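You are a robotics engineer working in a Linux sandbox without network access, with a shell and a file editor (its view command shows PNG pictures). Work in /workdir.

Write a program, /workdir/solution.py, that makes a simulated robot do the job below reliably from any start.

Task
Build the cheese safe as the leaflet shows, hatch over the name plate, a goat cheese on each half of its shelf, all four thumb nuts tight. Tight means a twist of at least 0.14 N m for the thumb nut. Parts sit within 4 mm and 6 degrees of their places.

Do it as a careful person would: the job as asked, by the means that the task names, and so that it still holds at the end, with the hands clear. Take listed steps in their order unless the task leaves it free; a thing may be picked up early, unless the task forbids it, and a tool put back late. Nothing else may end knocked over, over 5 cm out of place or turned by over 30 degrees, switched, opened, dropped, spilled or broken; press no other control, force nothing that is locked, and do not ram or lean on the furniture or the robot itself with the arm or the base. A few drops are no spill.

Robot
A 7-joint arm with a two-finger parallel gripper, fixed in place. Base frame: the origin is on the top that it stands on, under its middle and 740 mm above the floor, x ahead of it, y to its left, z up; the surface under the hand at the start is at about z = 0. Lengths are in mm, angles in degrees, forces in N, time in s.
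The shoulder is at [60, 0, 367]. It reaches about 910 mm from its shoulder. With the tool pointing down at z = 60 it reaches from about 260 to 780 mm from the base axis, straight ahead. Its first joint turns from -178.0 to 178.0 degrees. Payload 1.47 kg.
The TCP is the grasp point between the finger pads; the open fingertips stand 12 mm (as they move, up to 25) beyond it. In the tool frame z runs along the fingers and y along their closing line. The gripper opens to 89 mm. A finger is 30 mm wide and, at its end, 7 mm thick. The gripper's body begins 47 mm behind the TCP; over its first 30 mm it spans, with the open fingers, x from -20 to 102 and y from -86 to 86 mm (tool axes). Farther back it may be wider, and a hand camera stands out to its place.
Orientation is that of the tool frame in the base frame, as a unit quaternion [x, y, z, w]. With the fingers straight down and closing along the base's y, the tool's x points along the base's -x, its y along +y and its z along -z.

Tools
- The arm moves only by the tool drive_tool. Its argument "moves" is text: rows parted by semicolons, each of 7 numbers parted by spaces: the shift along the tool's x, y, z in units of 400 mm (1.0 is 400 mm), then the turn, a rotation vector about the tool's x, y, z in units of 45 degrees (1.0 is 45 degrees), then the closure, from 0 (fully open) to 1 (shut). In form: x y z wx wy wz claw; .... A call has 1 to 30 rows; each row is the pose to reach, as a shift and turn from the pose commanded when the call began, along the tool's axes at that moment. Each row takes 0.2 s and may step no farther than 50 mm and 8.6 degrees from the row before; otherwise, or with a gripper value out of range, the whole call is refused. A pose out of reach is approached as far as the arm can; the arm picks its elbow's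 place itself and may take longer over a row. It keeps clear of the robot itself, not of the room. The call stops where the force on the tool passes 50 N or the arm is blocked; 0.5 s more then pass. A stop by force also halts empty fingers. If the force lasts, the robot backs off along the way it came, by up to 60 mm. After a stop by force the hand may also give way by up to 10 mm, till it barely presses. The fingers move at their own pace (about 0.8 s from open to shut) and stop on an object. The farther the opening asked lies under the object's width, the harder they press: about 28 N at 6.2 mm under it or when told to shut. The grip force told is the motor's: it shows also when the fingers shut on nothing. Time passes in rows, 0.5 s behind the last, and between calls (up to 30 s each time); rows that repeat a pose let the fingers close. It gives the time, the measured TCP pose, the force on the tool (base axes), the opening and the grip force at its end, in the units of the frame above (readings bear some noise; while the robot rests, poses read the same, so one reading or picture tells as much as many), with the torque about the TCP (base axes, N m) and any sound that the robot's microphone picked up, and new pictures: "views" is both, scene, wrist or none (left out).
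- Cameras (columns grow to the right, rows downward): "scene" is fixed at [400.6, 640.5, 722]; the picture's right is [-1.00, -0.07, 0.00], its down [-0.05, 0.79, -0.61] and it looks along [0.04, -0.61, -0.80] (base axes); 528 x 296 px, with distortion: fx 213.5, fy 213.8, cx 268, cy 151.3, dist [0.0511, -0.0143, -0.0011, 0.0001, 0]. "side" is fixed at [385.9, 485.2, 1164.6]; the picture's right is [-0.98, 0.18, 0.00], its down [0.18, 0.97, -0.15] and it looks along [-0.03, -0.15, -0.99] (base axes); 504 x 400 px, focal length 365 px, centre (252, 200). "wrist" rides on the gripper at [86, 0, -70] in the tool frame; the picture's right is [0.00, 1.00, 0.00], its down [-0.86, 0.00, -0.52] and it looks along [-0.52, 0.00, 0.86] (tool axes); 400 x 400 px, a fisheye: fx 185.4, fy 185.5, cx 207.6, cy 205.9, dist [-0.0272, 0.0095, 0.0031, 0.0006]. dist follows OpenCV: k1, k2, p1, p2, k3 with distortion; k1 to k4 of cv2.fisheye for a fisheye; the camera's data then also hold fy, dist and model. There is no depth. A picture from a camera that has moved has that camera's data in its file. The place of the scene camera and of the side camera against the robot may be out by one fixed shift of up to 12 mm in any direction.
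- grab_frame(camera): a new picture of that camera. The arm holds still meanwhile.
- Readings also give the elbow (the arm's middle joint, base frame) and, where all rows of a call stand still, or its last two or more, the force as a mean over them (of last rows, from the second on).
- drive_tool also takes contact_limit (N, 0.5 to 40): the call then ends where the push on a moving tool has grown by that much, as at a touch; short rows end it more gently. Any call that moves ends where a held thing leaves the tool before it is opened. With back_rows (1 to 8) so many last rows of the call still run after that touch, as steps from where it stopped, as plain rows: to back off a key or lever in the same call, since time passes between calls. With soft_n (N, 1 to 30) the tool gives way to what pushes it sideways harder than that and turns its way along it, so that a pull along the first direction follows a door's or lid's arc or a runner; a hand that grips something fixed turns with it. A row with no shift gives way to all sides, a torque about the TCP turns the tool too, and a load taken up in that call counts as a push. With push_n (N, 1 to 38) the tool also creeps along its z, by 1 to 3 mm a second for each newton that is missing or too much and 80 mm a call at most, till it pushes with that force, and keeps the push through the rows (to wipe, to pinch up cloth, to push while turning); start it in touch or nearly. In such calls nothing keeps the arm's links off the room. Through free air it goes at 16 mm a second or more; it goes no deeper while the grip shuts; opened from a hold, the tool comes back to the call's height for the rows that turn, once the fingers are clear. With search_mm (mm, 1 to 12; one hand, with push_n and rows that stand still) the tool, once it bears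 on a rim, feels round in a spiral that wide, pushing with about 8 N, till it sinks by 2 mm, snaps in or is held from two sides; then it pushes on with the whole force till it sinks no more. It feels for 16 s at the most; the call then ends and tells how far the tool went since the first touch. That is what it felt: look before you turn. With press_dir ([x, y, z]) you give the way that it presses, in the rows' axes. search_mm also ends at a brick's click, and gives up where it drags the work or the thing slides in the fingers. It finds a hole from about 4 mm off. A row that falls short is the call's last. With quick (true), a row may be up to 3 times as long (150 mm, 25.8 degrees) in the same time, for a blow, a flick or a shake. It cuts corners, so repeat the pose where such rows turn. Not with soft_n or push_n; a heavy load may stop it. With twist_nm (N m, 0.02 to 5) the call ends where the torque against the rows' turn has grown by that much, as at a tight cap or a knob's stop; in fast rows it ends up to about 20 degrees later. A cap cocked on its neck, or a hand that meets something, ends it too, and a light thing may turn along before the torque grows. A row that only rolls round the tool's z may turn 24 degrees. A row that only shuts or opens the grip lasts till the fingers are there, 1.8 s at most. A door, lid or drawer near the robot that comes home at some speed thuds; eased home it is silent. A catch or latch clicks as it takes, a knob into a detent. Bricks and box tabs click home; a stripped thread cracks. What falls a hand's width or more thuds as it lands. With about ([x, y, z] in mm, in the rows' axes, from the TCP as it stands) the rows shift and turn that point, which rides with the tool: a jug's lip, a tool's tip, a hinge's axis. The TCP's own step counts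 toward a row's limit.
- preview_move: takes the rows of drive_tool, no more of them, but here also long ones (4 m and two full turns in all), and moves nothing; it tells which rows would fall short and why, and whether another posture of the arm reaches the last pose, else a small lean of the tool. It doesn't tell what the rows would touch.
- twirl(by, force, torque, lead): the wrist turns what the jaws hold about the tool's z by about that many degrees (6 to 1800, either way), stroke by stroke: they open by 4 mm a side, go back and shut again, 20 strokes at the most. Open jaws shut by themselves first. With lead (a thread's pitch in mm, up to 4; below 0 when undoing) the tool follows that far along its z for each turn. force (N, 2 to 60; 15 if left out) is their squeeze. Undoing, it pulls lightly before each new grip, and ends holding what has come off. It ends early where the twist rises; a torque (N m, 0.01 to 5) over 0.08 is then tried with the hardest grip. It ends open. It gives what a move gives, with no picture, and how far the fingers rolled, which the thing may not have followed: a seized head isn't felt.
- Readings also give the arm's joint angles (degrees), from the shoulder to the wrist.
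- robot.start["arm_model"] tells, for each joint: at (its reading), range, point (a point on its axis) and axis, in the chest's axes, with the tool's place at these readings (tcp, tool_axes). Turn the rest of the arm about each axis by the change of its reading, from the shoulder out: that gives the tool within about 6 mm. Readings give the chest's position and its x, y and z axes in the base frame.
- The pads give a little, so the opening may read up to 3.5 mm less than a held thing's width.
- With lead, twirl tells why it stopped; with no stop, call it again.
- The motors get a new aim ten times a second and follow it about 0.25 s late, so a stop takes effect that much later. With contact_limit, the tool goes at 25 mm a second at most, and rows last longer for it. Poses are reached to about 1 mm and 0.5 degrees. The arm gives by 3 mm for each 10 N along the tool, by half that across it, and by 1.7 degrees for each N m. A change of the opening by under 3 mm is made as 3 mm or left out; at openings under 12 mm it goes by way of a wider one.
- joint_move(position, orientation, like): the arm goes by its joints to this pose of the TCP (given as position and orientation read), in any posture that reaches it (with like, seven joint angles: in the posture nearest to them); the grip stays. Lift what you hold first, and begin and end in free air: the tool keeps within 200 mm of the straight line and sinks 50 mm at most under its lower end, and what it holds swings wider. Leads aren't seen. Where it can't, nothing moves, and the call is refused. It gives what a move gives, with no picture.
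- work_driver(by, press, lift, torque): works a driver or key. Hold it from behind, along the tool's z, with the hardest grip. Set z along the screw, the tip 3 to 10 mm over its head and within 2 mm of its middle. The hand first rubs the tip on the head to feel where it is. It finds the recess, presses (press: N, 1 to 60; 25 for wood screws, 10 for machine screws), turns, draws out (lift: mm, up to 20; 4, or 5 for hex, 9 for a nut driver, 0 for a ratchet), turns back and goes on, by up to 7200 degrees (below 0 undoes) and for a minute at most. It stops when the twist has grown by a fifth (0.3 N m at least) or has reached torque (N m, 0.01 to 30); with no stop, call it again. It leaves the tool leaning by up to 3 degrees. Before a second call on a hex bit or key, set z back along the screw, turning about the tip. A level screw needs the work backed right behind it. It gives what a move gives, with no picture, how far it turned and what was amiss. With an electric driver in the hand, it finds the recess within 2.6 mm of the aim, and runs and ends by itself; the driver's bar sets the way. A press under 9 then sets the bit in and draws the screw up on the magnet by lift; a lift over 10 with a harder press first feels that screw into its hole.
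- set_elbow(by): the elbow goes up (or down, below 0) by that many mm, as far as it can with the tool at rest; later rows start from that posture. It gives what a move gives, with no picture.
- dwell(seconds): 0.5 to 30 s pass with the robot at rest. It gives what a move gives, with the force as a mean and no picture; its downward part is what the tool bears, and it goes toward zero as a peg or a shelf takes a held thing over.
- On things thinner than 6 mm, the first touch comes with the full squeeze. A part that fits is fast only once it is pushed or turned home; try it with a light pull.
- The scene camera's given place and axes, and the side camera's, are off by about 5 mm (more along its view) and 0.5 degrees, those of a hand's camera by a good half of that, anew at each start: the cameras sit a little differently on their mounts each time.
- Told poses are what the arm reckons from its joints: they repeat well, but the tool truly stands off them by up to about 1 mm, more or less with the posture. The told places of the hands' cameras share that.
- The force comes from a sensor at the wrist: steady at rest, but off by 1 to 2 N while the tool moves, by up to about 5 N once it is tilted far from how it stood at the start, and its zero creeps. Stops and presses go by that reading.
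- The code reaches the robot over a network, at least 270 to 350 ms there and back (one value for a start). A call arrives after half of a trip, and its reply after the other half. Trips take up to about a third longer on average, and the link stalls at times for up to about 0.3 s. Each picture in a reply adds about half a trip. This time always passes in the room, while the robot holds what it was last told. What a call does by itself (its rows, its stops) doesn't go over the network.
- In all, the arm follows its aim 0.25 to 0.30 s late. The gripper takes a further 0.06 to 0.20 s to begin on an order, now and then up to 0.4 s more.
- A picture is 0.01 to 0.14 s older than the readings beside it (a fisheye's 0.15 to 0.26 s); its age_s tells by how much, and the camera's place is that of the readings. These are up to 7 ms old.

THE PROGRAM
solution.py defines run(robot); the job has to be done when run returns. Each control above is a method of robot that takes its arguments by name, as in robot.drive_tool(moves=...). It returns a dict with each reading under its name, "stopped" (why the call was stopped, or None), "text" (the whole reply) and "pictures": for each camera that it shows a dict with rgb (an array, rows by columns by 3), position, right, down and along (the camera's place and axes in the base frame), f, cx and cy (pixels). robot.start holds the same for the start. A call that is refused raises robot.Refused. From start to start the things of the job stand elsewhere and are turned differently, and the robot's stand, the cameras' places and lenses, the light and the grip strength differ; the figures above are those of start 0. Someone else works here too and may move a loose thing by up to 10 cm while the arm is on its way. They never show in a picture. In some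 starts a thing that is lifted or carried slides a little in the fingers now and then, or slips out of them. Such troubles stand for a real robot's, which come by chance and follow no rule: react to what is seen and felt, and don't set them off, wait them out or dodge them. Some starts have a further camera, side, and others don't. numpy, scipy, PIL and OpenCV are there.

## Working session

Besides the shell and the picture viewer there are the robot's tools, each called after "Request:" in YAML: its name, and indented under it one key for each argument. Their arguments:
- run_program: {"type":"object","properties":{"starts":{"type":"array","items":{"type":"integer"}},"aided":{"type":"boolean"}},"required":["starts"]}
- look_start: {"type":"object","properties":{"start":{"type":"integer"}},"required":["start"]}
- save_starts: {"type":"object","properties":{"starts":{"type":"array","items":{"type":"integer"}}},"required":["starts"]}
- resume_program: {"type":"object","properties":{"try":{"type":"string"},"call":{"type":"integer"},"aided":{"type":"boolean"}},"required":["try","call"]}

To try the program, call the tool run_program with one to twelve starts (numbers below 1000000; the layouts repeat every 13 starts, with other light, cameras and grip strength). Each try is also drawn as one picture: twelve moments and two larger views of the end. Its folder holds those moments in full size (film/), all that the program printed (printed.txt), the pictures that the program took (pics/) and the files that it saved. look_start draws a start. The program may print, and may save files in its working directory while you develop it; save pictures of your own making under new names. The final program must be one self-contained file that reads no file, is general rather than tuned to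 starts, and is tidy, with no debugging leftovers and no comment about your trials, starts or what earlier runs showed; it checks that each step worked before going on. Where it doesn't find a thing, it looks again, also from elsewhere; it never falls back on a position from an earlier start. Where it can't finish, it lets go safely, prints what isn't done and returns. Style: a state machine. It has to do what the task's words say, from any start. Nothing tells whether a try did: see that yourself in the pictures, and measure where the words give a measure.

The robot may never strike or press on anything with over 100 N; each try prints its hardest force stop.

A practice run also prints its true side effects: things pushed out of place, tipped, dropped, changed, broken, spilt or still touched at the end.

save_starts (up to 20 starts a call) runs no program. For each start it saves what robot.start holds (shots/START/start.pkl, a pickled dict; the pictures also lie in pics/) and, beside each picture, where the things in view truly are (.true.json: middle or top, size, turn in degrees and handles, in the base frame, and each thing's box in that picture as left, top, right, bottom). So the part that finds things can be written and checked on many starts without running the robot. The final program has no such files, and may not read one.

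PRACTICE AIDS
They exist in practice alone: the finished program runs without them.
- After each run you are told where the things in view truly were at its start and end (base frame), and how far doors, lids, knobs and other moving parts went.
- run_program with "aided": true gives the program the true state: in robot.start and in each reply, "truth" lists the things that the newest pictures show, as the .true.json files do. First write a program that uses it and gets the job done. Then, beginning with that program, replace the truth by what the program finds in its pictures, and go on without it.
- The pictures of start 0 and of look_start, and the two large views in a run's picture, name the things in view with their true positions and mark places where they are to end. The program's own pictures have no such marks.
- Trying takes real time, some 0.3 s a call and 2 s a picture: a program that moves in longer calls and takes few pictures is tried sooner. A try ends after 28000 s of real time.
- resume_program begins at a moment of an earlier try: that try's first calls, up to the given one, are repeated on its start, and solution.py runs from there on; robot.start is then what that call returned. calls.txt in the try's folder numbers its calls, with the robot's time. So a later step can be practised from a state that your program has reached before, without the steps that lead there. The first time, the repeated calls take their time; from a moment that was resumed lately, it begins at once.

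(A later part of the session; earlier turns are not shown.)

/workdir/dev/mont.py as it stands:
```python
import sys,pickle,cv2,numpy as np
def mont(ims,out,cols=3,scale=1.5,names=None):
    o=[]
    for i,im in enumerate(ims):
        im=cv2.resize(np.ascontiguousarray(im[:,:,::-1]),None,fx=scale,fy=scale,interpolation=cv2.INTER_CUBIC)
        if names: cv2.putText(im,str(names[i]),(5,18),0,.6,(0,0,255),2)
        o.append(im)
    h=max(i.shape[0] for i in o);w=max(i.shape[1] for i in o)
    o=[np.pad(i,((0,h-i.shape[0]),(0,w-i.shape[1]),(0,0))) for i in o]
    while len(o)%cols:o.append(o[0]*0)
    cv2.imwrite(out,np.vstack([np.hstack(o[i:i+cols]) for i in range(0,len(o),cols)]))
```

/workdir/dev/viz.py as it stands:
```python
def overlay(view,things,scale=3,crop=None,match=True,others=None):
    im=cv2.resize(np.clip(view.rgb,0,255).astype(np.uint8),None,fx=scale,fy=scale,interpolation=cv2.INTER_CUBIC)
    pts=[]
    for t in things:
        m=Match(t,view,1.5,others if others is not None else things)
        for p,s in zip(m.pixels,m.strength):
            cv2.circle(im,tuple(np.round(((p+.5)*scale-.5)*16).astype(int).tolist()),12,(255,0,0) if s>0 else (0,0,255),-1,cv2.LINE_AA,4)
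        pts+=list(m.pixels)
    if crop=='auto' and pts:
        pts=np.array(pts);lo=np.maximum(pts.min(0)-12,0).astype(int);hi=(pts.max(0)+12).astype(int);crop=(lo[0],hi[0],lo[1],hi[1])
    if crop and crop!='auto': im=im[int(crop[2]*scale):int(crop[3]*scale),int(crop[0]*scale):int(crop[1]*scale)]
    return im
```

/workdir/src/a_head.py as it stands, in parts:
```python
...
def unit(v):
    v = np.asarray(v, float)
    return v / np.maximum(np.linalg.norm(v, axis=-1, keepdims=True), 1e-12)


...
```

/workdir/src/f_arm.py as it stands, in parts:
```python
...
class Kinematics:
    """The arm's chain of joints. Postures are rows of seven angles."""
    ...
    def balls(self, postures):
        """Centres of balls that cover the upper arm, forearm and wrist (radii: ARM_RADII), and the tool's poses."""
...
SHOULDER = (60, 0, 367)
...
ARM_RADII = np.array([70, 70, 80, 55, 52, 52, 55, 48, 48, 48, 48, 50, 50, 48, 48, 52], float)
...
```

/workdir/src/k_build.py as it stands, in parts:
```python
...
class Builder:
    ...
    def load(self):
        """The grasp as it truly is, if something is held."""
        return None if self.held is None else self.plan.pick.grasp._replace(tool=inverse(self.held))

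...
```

```bash
cd /workdir; cat > dev/t46.py <<'E'
exec(open('/workdir/dev/common.py').read())
ims=[]
for n,cam in ((0,'scene'),(0,'side'),(1,'scene'),(3,'scene'),(5,'scene'),(9,'scene')):
    S=pickle.load(open('shots/%d/start.pkl'%n,'rb'));k=Kinematics(S);c=S['pictures'][cam];R=np.array([c['right'],c['down'],c['along']]);p=np.array(c['position'])
    K=np.array([[c['f'],0,c['cx']],[0,c.get('fy',c['f']),c['cy']],[0,0,1.]])
    def proj(P): return cv2.projectPoints((np.atleast_2d(P)-p)@R.T,np.zeros(3),np.zeros(3),K,np.array(c.get('dist') or [0]*5,float))[0][:,0]
    s=4;im=cv2.resize(c['rgb'],None,fx=s,fy=s,interpolation=cv2.INTER_CUBIC)
    B=np.vstack([k.balls(S['joint angles'])[0][0],SHOULDER,(60,0,160)]);U=[]
    for b,r in zip(B,np.r_[ARM_RADII,100,72]):
        d=unit(b-p);a=unit(np.cross(d,Z));e=np.cross(d,a);t=np.linspace(0,6.3,40)[:,None]
        u=(proj(b+r*(a*np.cos(t)+e*np.sin(t)))*s).astype(np.int32);cv2.polylines(im,[u],False,(255,0,0),1,cv2.LINE_AA);U.append(u)
    U=np.vstack(U);lo=np.maximum(U.min(0)-20,0);hi=U.max(0)+20;im=im[lo[1]:hi[1],lo[0]:hi[0]]
    ims.append(cv2.resize(im,None,fx=480/max(im.shape),fy=480/max(im.shape),interpolation=cv2.INTER_AREA))
mont(ims,'v/a.png',3,1)
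E
python dev/t46.py
```

```text
Traceback (most recent call last):
  File "/workdir/dev/t46.py", line 11, in <module>
    u=(proj(b+r*(a*np.cos(t)+e*np.sin(t)))*s).astype(np.int32);cv2.polylines(im,[u],False,(255,0,0),1,cv2.LINE_AA);U.append(u)
       ~~~~^^^^^^^^^^^^^^^^^^^^^^^^^^^^^^^
  File "/workdir/dev/t46.py", line 6, in proj
    def proj(P): return cv2.projectPoints((np.atleast_2d(P)-p)@R.T,np.zeros(3),np.zeros(3),K,np.array(c.get('dist') or [0]*5,float))[0][:,0]
                                                                                                      ^^^^^^^^^^^^^^^^^^^^^^
ValueError: The truth value of an array with more than one element is ambiguous. Use a.any() or a.all()
```

View /workdir/v/a.png

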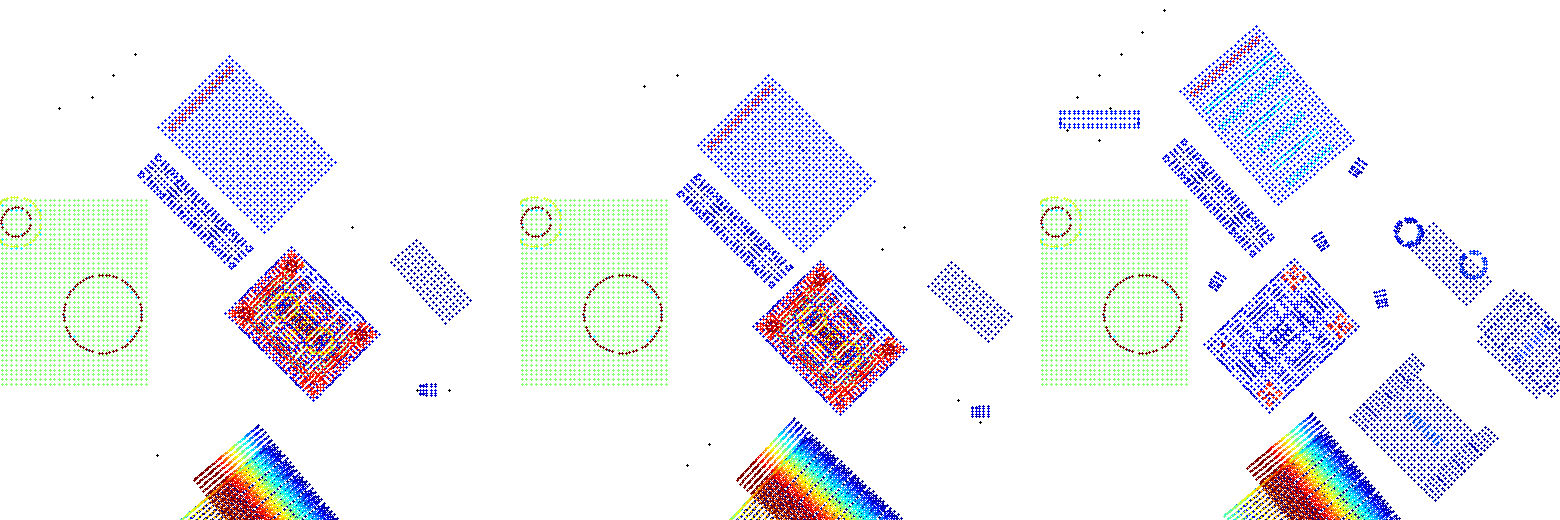

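```bash
cd /workdir && wc -l src/*.py
```

```text
   109 src/a_head.py
   143 src/b_shape.py
   159 src/c_parts.py
   336 src/d_vision.py
   164 src/e_find.py
   113 src/f_arm.py
   270 src/g_plan.py
   151 src/h_robot.py
   145 src/i_room.py
    69 src/j_seat.py
   471 src/k_build.py
  2130 total
```

```bash
cd /workdir && cat src/a*.py src/b*.py src/c*.py
```

```text
"""Builds the cheese safe of the leaflet.

A state machine (class Builder) works through the leaflet's steps. Parts are found and measured by fitting edge
models to pictures of the wrist camera, moves are planned against those models, and joints are made by touch.
Lengths are in mm, angles in degrees, forces in N; a pose is a 4 x 4 matrix.
"""
import copy
import enum
import functools
import itertools
import math
from collections import Counter, namedtuple

import cv2
import numpy as np
from scipy import ndimage
from scipy.spatial import cKDTree
from scipy.spatial.transform import Rotation

X, Y, Z = np.eye(3)
LEVEL = np.eye(4)


class Trouble(Exception):
    """A step did not work as planned."""


# ---------------------------------------------------------------- poses

def unit(v):
    v = np.asarray(v, float)
    return v / np.maximum(np.linalg.norm(v, axis=-1, keepdims=True), 1e-12)


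def pose(rot=None, at=(0, 0, 0)):
    T = LEVEL.copy()
    if rot is not None:
        T[:3, :3] = rot
    T[:3, 3] = at
    return T


def shift(x=0.0, y=0.0, z=0.0):
    return pose(None, (x, y, z))


def turn(axis, degrees):
    return pose(Rotation.from_rotvec(np.asarray(axis, float) * math.radians(degrees)).as_matrix())


def flat(x, y, yaw, z=0.0):
    return shift(x, y, z) @ turn(Z, yaw)


def inverse(T):
    return np.linalg.inv(T)


def apply(T, points):
    return np.asarray(points, float) @ T[:3, :3].T + T[:3, 3]


def twist(v):
    """The pose for a shift v[:3] and a rotation vector v[3:] in radians."""
    return pose(Rotation.from_rotvec(v[3:]).as_matrix(), v[:3])


def untwist(T):
    return np.r_[T[:3, 3], Rotation.from_matrix(T[:3, :3]).as_rotvec()]


def apart(A, B):
    """Distance and angle between two poses."""
    v = untwist(inverse(A) @ B)
    return np.linalg.norm(v[:3]), math.degrees(np.linalg.norm(v[3:]))


def blend(A, B, share):
    return A @ twist(untwist(inverse(A) @ B) * share)


def bearing(v):
    return math.degrees(math.atan2(v[1], v[0]))


def angle(a, b):
    return math.degrees(math.acos(np.clip(unit(a) @ unit(b), -1, 1)))


def wrap(degrees, period=360.0):
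    return (degrees + period / 2) % period - period / 2


def levelled(T):
    """The pose turned about its origin, the short way, until its z axis points straight up."""
    axis = np.cross(T[:3, 2], Z)
    return pose(turn(unit(axis), angle(T[:3, 2], Z))[:3, :3] @ T[:3, :3], T[:3, 3])


def about(pivot, T):
    """The motion T, carried out about a pivot instead of the origin."""
    return shift(*pivot) @ T @ shift(*-np.asarray(pivot, float))


def downward(at, yaw, lean=0.0):
    """A tool pose with the fingers down, the camera on the side `yaw`, the fingertips swung to that side by `lean`."""
    return flat(at[0], at[1], yaw, at[2]) @ turn(X, 180) @ turn(Y, lean)


# ---------------------------------------------------------------- models of the things

class Shape:
    """Solids (boxes and cylinders along z) with points on the edges that a picture shows of them.

    A shape with a tint is found by its outline alone, as a patch that is yellower (1) or paler (-1) than wood."""

    def __init__(self, name, step, tint=0):
        self.name, self.step, self.tint = name, step, tint
        self.boxes = np.zeros((0, 2, 3))
        self.cylinders = np.zeros((0, 5))
        self.points, self.tangents = np.zeros((0, 3)), np.zeros((0, 3))
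        self.limbs, self.spans, self.ids = np.zeros(0), np.zeros(0), np.zeros(0, int)
        self.telling = np.zeros(0, bool)  # the edge points that other things are least likely to mimic
        self.mirrors = [LEVEL]  # the motions that leave the thing looking the same
        self.colour, self.painted, self.unpainted = None, np.zeros((0, 3)), np.zeros((0, 3))

    def box(self, x0, x1, y0, y1, z0, z1):
        self.boxes = np.concatenate([self.boxes, np.sort([[[x0, y0, z0], [x1, y1, z1]]], axis=1)])

    def cylinder(self, x, y, radius, z0, z1):
        self.cylinders = np.vstack([self.cylinders, [x, y, radius, z0, z1]])

    def _add(self, points, tangents, span, limb=0.0):
        n = len(points)
        self.ids = np.r_[self.ids, np.full(n, self.ids.max(initial=-1) + 1)]
        self.points, self.telling = np.vstack([self.points, points]), np.r_[self.telling, np.ones(n, bool)]
        self.tangents = np.vstack([self.tangents, np.broadcast_to(tangents, (n, 3))])
        self.limbs, self.spans = np.r_[self.limbs, np.full(n, limb)], np.r_[self.spans, np.full(n, span)]

    def line(self, a, b, step=None, limb=0.0):
        a, b = np.array(a, float), np.array(b, float)
        length = np.linalg.norm(b - a)
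        n = max(1, int(length / (step or self.step) + 0.37))
        self._add(a + np.outer((np.arange(n) + 0.5) / n, b - a), unit(b - a), length / n, limb)

    def loop(self, corners, z, step=None):
        for a, b in zip(corners, corners[1:] + corners[:1]):
            self.line((*a, z), (*b, z), step)

    def prism(self, corners, z0, z1, step=None):
        self.loop(corners, z0, step)
        self.loop(corners, z1, step)
        for corner in corners:
            self.line((*corner, z0), (*corner, z1), step)

    def ring(self, x, y, radius, z, n):
        a = np.arange(n) * 2 * np.pi / n
        self._add(np.c_[x + radius * np.cos(a), y + radius * np.sin(a), np.full(n, z)],
                  np.c_[-np.sin(a), np.cos(a), np.zeros(n)], 2 * np.pi * radius / n)

    def sides(self, x, y, radius, z0, z1, step=None):
        """The two outlines of a cylinder, which move with the point of view."""
        for side in (1, -1):
            self.line((x, y, z0), (x, y, z1), step, side * radius)

    def paint(self, colour, inside, outside=()):
        """Points that show the thing's colour, and points beside it that do not."""
        self.colour, self.painted, self.unpainted = colour, np.reshape(inside, (-1, 3)), np.reshape(outside, (-1, 3))

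    def edges(self, eye):
        """The edge points as seen from `eye`."""
        if not self.limbs.any():
            return self.points
        across = unit(np.cross(self.tangents, eye - self.points))
        return self.points + across * self.limbs[:, None]

    def hides(self, eye, points, slack=0.25):
        """Which of the points have a solid between them and `eye`."""
        ray = points - eye
        ray = np.where(np.abs(ray) < 1e-9, 1e-9, ray)
        end = (1 - 0.6 / np.linalg.norm(ray, axis=1))[:, None]
        hidden = np.zeros(len(points), bool)
        if len(self.boxes):
            t0 = (self.boxes[:, 0] + slack - eye) / ray[:, None]
            t1 = (self.boxes[:, 1] - slack - eye) / ray[:, None]
            enter, leave = np.minimum(t0, t1).max(2), np.maximum(t0, t1).min(2)
            hidden |= ((enter < leave) & (enter < end) & (leave > 0)).any(1)
        if len(self.cylinders):
            c = self.cylinders
            offset = eye[:2] - c[:, :2]
            a, b = (ray[:, :2] ** 2).sum(1)[:, None], ray[:, :2] @ offset.T
            gap = b * b - a * ((offset ** 2).sum(1) - (c[:, 2] - slack) ** 2)
            root = np.sqrt(np.maximum(gap, 0))
            t0, t1 = (c[:, 3] + slack - eye[2]) / ray[:, 2:], (c[:, 4] - slack - eye[2]) / ray[:, 2:]
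            enter = np.maximum((-b - root) / a, np.minimum(t0, t1))
            leave = np.minimum((-b + root) / a, np.maximum(t0, t1))
            hidden |= ((gap > 0) & (enter < leave) & (enter < end) & (leave > 0)).any(1)
        return hidden

    def inner_side(self, eye, points, tangents):
        """For edge points on the outline, the side (1 or -1) on which the solids lie; 0 for other points."""
        ray = points - eye
        across = unit(np.cross(tangents, ray)) * 1.3
        return self.hides(eye, eye + 2 * (ray + across)).astype(int) - self.hides(eye, eye + 2 * (ray - across))

    def distance(self, points):
        """Signed distance from the points to the solids."""
        return self.clearance(np.reshape(points, (-1, 3)).T).reshape(np.shape(points)[:-1])

    def clearance(self, columns):
        """The same for points given as columns."""
        def joined(a, b):
            return np.sqrt(np.maximum(a, 0) ** 2 + np.maximum(b, 0) ** 2) + np.minimum(np.maximum(a, b), 0)
        x, y, z = np.abs(columns[:, None] - self.centres) - self.halves
        return joined(joined(x, y) - self.rounding, z).min(0)

    def finish(self):
        c = self.cylinders
        cores = np.concatenate([self.boxes, c[:, [[0, 1, 3], [0, 1, 4]]]]).astype(np.float32)
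        self.centres, self.halves = cores.mean(1).T[..., None], (cores[:, 1] - cores[:, 0]).T[..., None] / 2
        self.rounding = np.r_[np.zeros(len(self.boxes)), c[:, 2]].astype(np.float32)[:, None]
        self.low = np.vstack([self.boxes[:, 0], np.c_[c[:, :2] - c[:, 2:3], c[:, 3]]]).min(0)
        self.high = np.vstack([self.boxes[:, 1], np.c_[c[:, :2] + c[:, 2:3], c[:, 4]]]).max(0)
        self.middle, self.radius = (self.low + self.high) / 2, np.linalg.norm(self.high - self.low) / 2
        self.skin = self._skin()
        return self

    def _skin(self, step=9):
        """Points spread over the solids' surface."""
        def spread(a, b):
            return np.linspace(a, b, math.ceil((b - a) / step) + 1)
        points = [list(itertools.product(*map(spread, lo, hi))) for lo, hi in self.boxes]
        points += [oval(r, r, z, math.ceil(r)) + (x, y, 0) for x, y, r, z0, z1 in self.cylinders for z in spread(z0, z1)]
        points = np.vstack(points)
        points = points[self.distance(points) > -0.1]
        order = np.argsort(-np.linalg.norm(points - self.middle, axis=1))
        return points[order][np.unique(np.round(points[order] / (0.8 * step)), axis=0, return_index=True)[1]]


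def rectangle(x0, x1, y0, y1):
    return [(x0, y0), (x1, y0), (x1, y1), (x0, y1)]


def oval(x, y, z, n=12):
    a = np.arange(n) * 2 * np.pi / n
    return np.c_[x * np.cos(a), y * np.sin(a), np.full(n, z)]


def border(x, y, z):
    return [(a * x, b * y, z) for a in (-1, -0.5, 0, 0.5, 1) for b in (-1, -0.5, 0, 0.5, 1) if max(abs(a), abs(b)) == 1]


ROD_X, ROD_Y, ROD_TOP = 90.0, 62.0, 184.0
SOCKET_FLOOR, DECK = 20.0, 25.0
POST_HEIGHT, SCREEN_HEIGHT, HATCH_HEIGHT, SHELF_PLATE, ROOF_PLATE, NUT_HEIGHT = 145.0, 66.0, 174.0, 8.0, 10.0, 28.0
LONG, SHORT, THICK = 78.6, 50.6, 3.9
SLOT_FLOOR, RACK_TOP, TRAY_TOP = 6.0, 28.0, 20.0
RACK_SLOTS, TRAY_SOCKETS = np.arange(-120.0, 121, 40), (-96.0, -32.0, 32.0, 96.0)
CORNERS = ((-1, -1), (1, -1), (1, 1), (-1, 1))


def base_shape():
    s, half = Shape('base', 6), 15.8
    s.box(-114, 114, -86, 86, 4, SOCKET_FLOOR)
    s.box(half - ROD_X, ROD_X - half, -86, 86, 4, DECK)
    s.box(-114, 114, half - ROD_Y, ROD_Y - half, 4, DECK)
    s.prism(rectangle(-114, 114, -86, 86), 4, DECK)
    for side in (1, -1):
        s.box(side * 114, side * (ROD_X + half), -86, 86, 4, DECK)
        s.box(-114, 114, side * 86, side * (ROD_Y + half), 4, DECK)
    for a, b in CORNERS:
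        x, y = a * ROD_X, b * ROD_Y
        s.loop(rectangle(x - half, x + half, y - half, y + half), DECK)
        s.loop(rectangle(x - half, x + half, y - half, y + half), SOCKET_FLOOR)
        s.cylinder(x, y, 2.75, SOCKET_FLOOR, ROD_TOP)
        s.sides(x, y, 2.75, 40, 160, 12)
        s.sides(x, y, 2.75, 172, 182, 3)
    s.paint('slate', border(107, 79, DECK), border(126, 98, DECK))
    return s.finish()


def post_shape():
    """The grooves are in the faces toward +x and +y."""
    s, h, w, d = Shape('post', 4), 15.0, 4.6, 10.5
    s.box(-h, d, -h, d, 0, POST_HEIGHT)
    for corner in ((-h, h, -h, -w), (-h, -w, -h, h), (w, h, w, h)):
        s.box(*corner, 0, POST_HEIGHT)
    outline = [(-h, -h), (h, -h), (h, -w), (d, -w), (d, w), (h, w), (h, h), (w, h), (w, d), (-w, d), (-w, h), (-h, h)]
    for z in (0, POST_HEIGHT):
        s.loop(outline, z)
        s.ring(0, 0, 5.15, z, 12)
    for corner in outline:
        s.line((*corner, 0), (*corner, POST_HEIGHT), 10)
    s.mirrors.append(about((0, 0, POST_HEIGHT / 2), turn(unit(X + Y), 180)))
    s.telling = np.abs(s.tangents[:, 2]) < 0.5
    return s.finish()


def panel_shape(name, half, height):
    s = Shape(name, 5)
    s.box(-half, half, -THICK, THICK, 0, height)
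    for a, b in CORNERS:
        s.line((a * half, b * THICK, 0), (a * half, b * THICK, height))
        s.line((-half, a * THICK, max(b, 0) * height), (half, a * THICK, max(b, 0) * height))
        s.line((a * half, -2.7, max(b, 0) * height), (a * half, 2.7, max(b, 0) * height), 1.3)
    s.mirrors.append(turn(Z, 180))
    return s.finish()


def shelf_shape():
    s, x, y, back, front = Shape('shelf', 6), 74.4, 46.4, 66.0, -57.0
    s.box(-94, 94, -y, y, 0, SHELF_PLATE)
    s.box(-x, x, front, back, 0, SHELF_PLATE)
    s.prism([(-x, front), (x, front), (x, -y), (94, -y), (94, y), (x, y), (x, back), (-x, back), (-x, y), (-94, y),
             (-94, -y), (-x, -y)], 0, SHELF_PLATE)
    s.box(-5.6, 5.6, -40, 40, 0, 33)
    s.prism(rectangle(-5.6, 5.6, -40, 40), SHELF_PLATE, 33)
    return s.finish()


def roof_shape():
    s, x, y, ear, notch = Shape('roof', 6), 109.3, 81.2, 80.4, -57.0
    s.box(-x, x, notch, y, 0, ROOF_PLATE)
    for side in (1, -1):
        s.box(side * ear, side * x, -y, y, 0, ROOF_PLATE)
    for a, b in CORNERS:
        s.ring(a * ROD_X, b * ROD_Y, 3.6, ROOF_PLATE, 10)
    s.prism([(-x, -y), (-ear, -y), (-ear, notch), (ear, notch), (ear, -y), (x, -y), (x, y), (-x, y)], 0, ROOF_PLATE)
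    s.box(-38.5, 38.5, -6.6, 6.6, 31.5, 43)
    s.prism(rectangle(-38.5, 38.5, -6.6, 6.6), 31.5, 43)
    s.paint('green', border(100, 50, ROOF_PLATE))
    return s.finish()


def nut_shape():
    s, neck = Shape('nut', 2.5, tint=1), 11.5
    s.cylinder(0, 0, 8, 0, neck + 1)
    s.cylinder(0, 0, 10, neck, NUT_HEIGHT)
    s.sides(0, 0, 8, 0, neck)
    s.sides(0, 0, 10, neck, NUT_HEIGHT)
    for radius, z in ((8, 0), (10, neck), (10, NUT_HEIGHT)):
        s.ring(0, 0, radius, z, 16)
    s.mirrors = [turn(Z, a) for a in range(0, 360, 30)]
    return s.finish()


def cheese_shape():
    s = Shape('cheese', 4, tint=-1)
    s.cylinder(0, 0, 25, 5, 25)
    s.cylinder(0, 0, 21, 0, 30)
    s.sides(0, 0, 25, 5, 25)
    for radius, z in ((21, 30), (25, 25), (25, 5)):
        s.ring(0, 0, radius, z, 28)
    s.mirrors = [turn(Z, a) for a in range(0, 360, 30)]
    return s.finish()


def block_shape(name, x, y, height, step=8, colour='wood'):
    s = Shape(name, step)
    s.paint(colour, border(x - 8, y - 8, height))
    s.box(-x, x, -y, y, 0, height)
    s.prism(rectangle(-x, x, -y, y), 0, height)
    return s.finish()


def tray_shape():
    s, half = Shape('tray', 5), 15.7
    s.box(-122, 122, -27, 27, 0, SLOT_FLOOR)
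    s.prism(rectangle(-122, 122, -27, 27), 0, TRAY_TOP)
    for side in (1, -1):
        s.box(-122, 122, side * half, side * 27, 0, TRAY_TOP)
    for x in TRAY_SOCKETS:
        s.loop(rectangle(x - half, x + half, -half, half), TRAY_TOP)
    walls = [-122] + [x + side * half for x in TRAY_SOCKETS for side in (-1, 1)] + [122]
    for x0, x1 in zip(walls[::2], walls[1::2]):
        s.box(x0, x1, -27, 27, 0, TRAY_TOP)
    return s.finish()


def rack_shape(filled):
    """The block whose slots hold the panels across its x axis, with or without their top edges."""
    s = block_shape('rack', 138, 92, RACK_TOP)
    for x, panel in zip(RACK_SLOTS, RACKED if filled else ()):
        s.loop(rectangle(x - THICK, x + THICK, panel.low[0], panel.high[0]), SLOT_FLOOR + panel.high[2], 8)
    return s


def leaflet_shape():
    """A card that faces -y, with the prop behind it; it stands as LEANING_BACK has it."""
    s, x, top = Shape('leaflet', 15), 211.0, 302.0
    s.box(-x, x, 0.5, 6, 0, top)
    s.box(-170, 170, 6, 170, 0, 200)
    corners = [(-x, 0, 0), (x, 0, 0), (x, 0, top), (-x, 0, top)]
    for a, b in zip(corners, corners[1:] + corners[:1]):
        s.line(a, b)
    s.paint('paper', [(u, 0, z) for z in (12, 150, 290) for u in np.linspace(12 - x, x - 12, 7)],
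            [(u, 0, z) for z in (12, 150, 290) for u in (-x - 15, x + 15)]
            + [(u, y, z) for y, z in ((-18, -16), (0, 330)) for u in (-150, 0, 150)])
    return s.finish()


BASE, POST, SHELF, ROOF, NUT, CHEESE = base_shape(), post_shape(), shelf_shape(), roof_shape(), nut_shape(), cheese_shape()
LONG_SCREEN, SHORT_SCREEN = panel_shape('long screen', LONG, SCREEN_HEIGHT), panel_shape('short screen', SHORT, SCREEN_HEIGHT)
HATCH = panel_shape('hatch', LONG, HATCH_HEIGHT)
RACKED = [SHORT_SCREEN] * 4 + [LONG_SCREEN] * 2 + [HATCH]
PLAIN_POST = block_shape('post', 15, 15, POST_HEIGHT, 5)
TRAY, BOARD, LEAFLET = tray_shape(), block_shape('board', 75, 31, 8, colour='board'), leaflet_shape()
RACK, FULL_RACK = rack_shape(False), rack_shape(True)
LEANING_BACK = shift(z=5.4) @ turn(X, -30)
```

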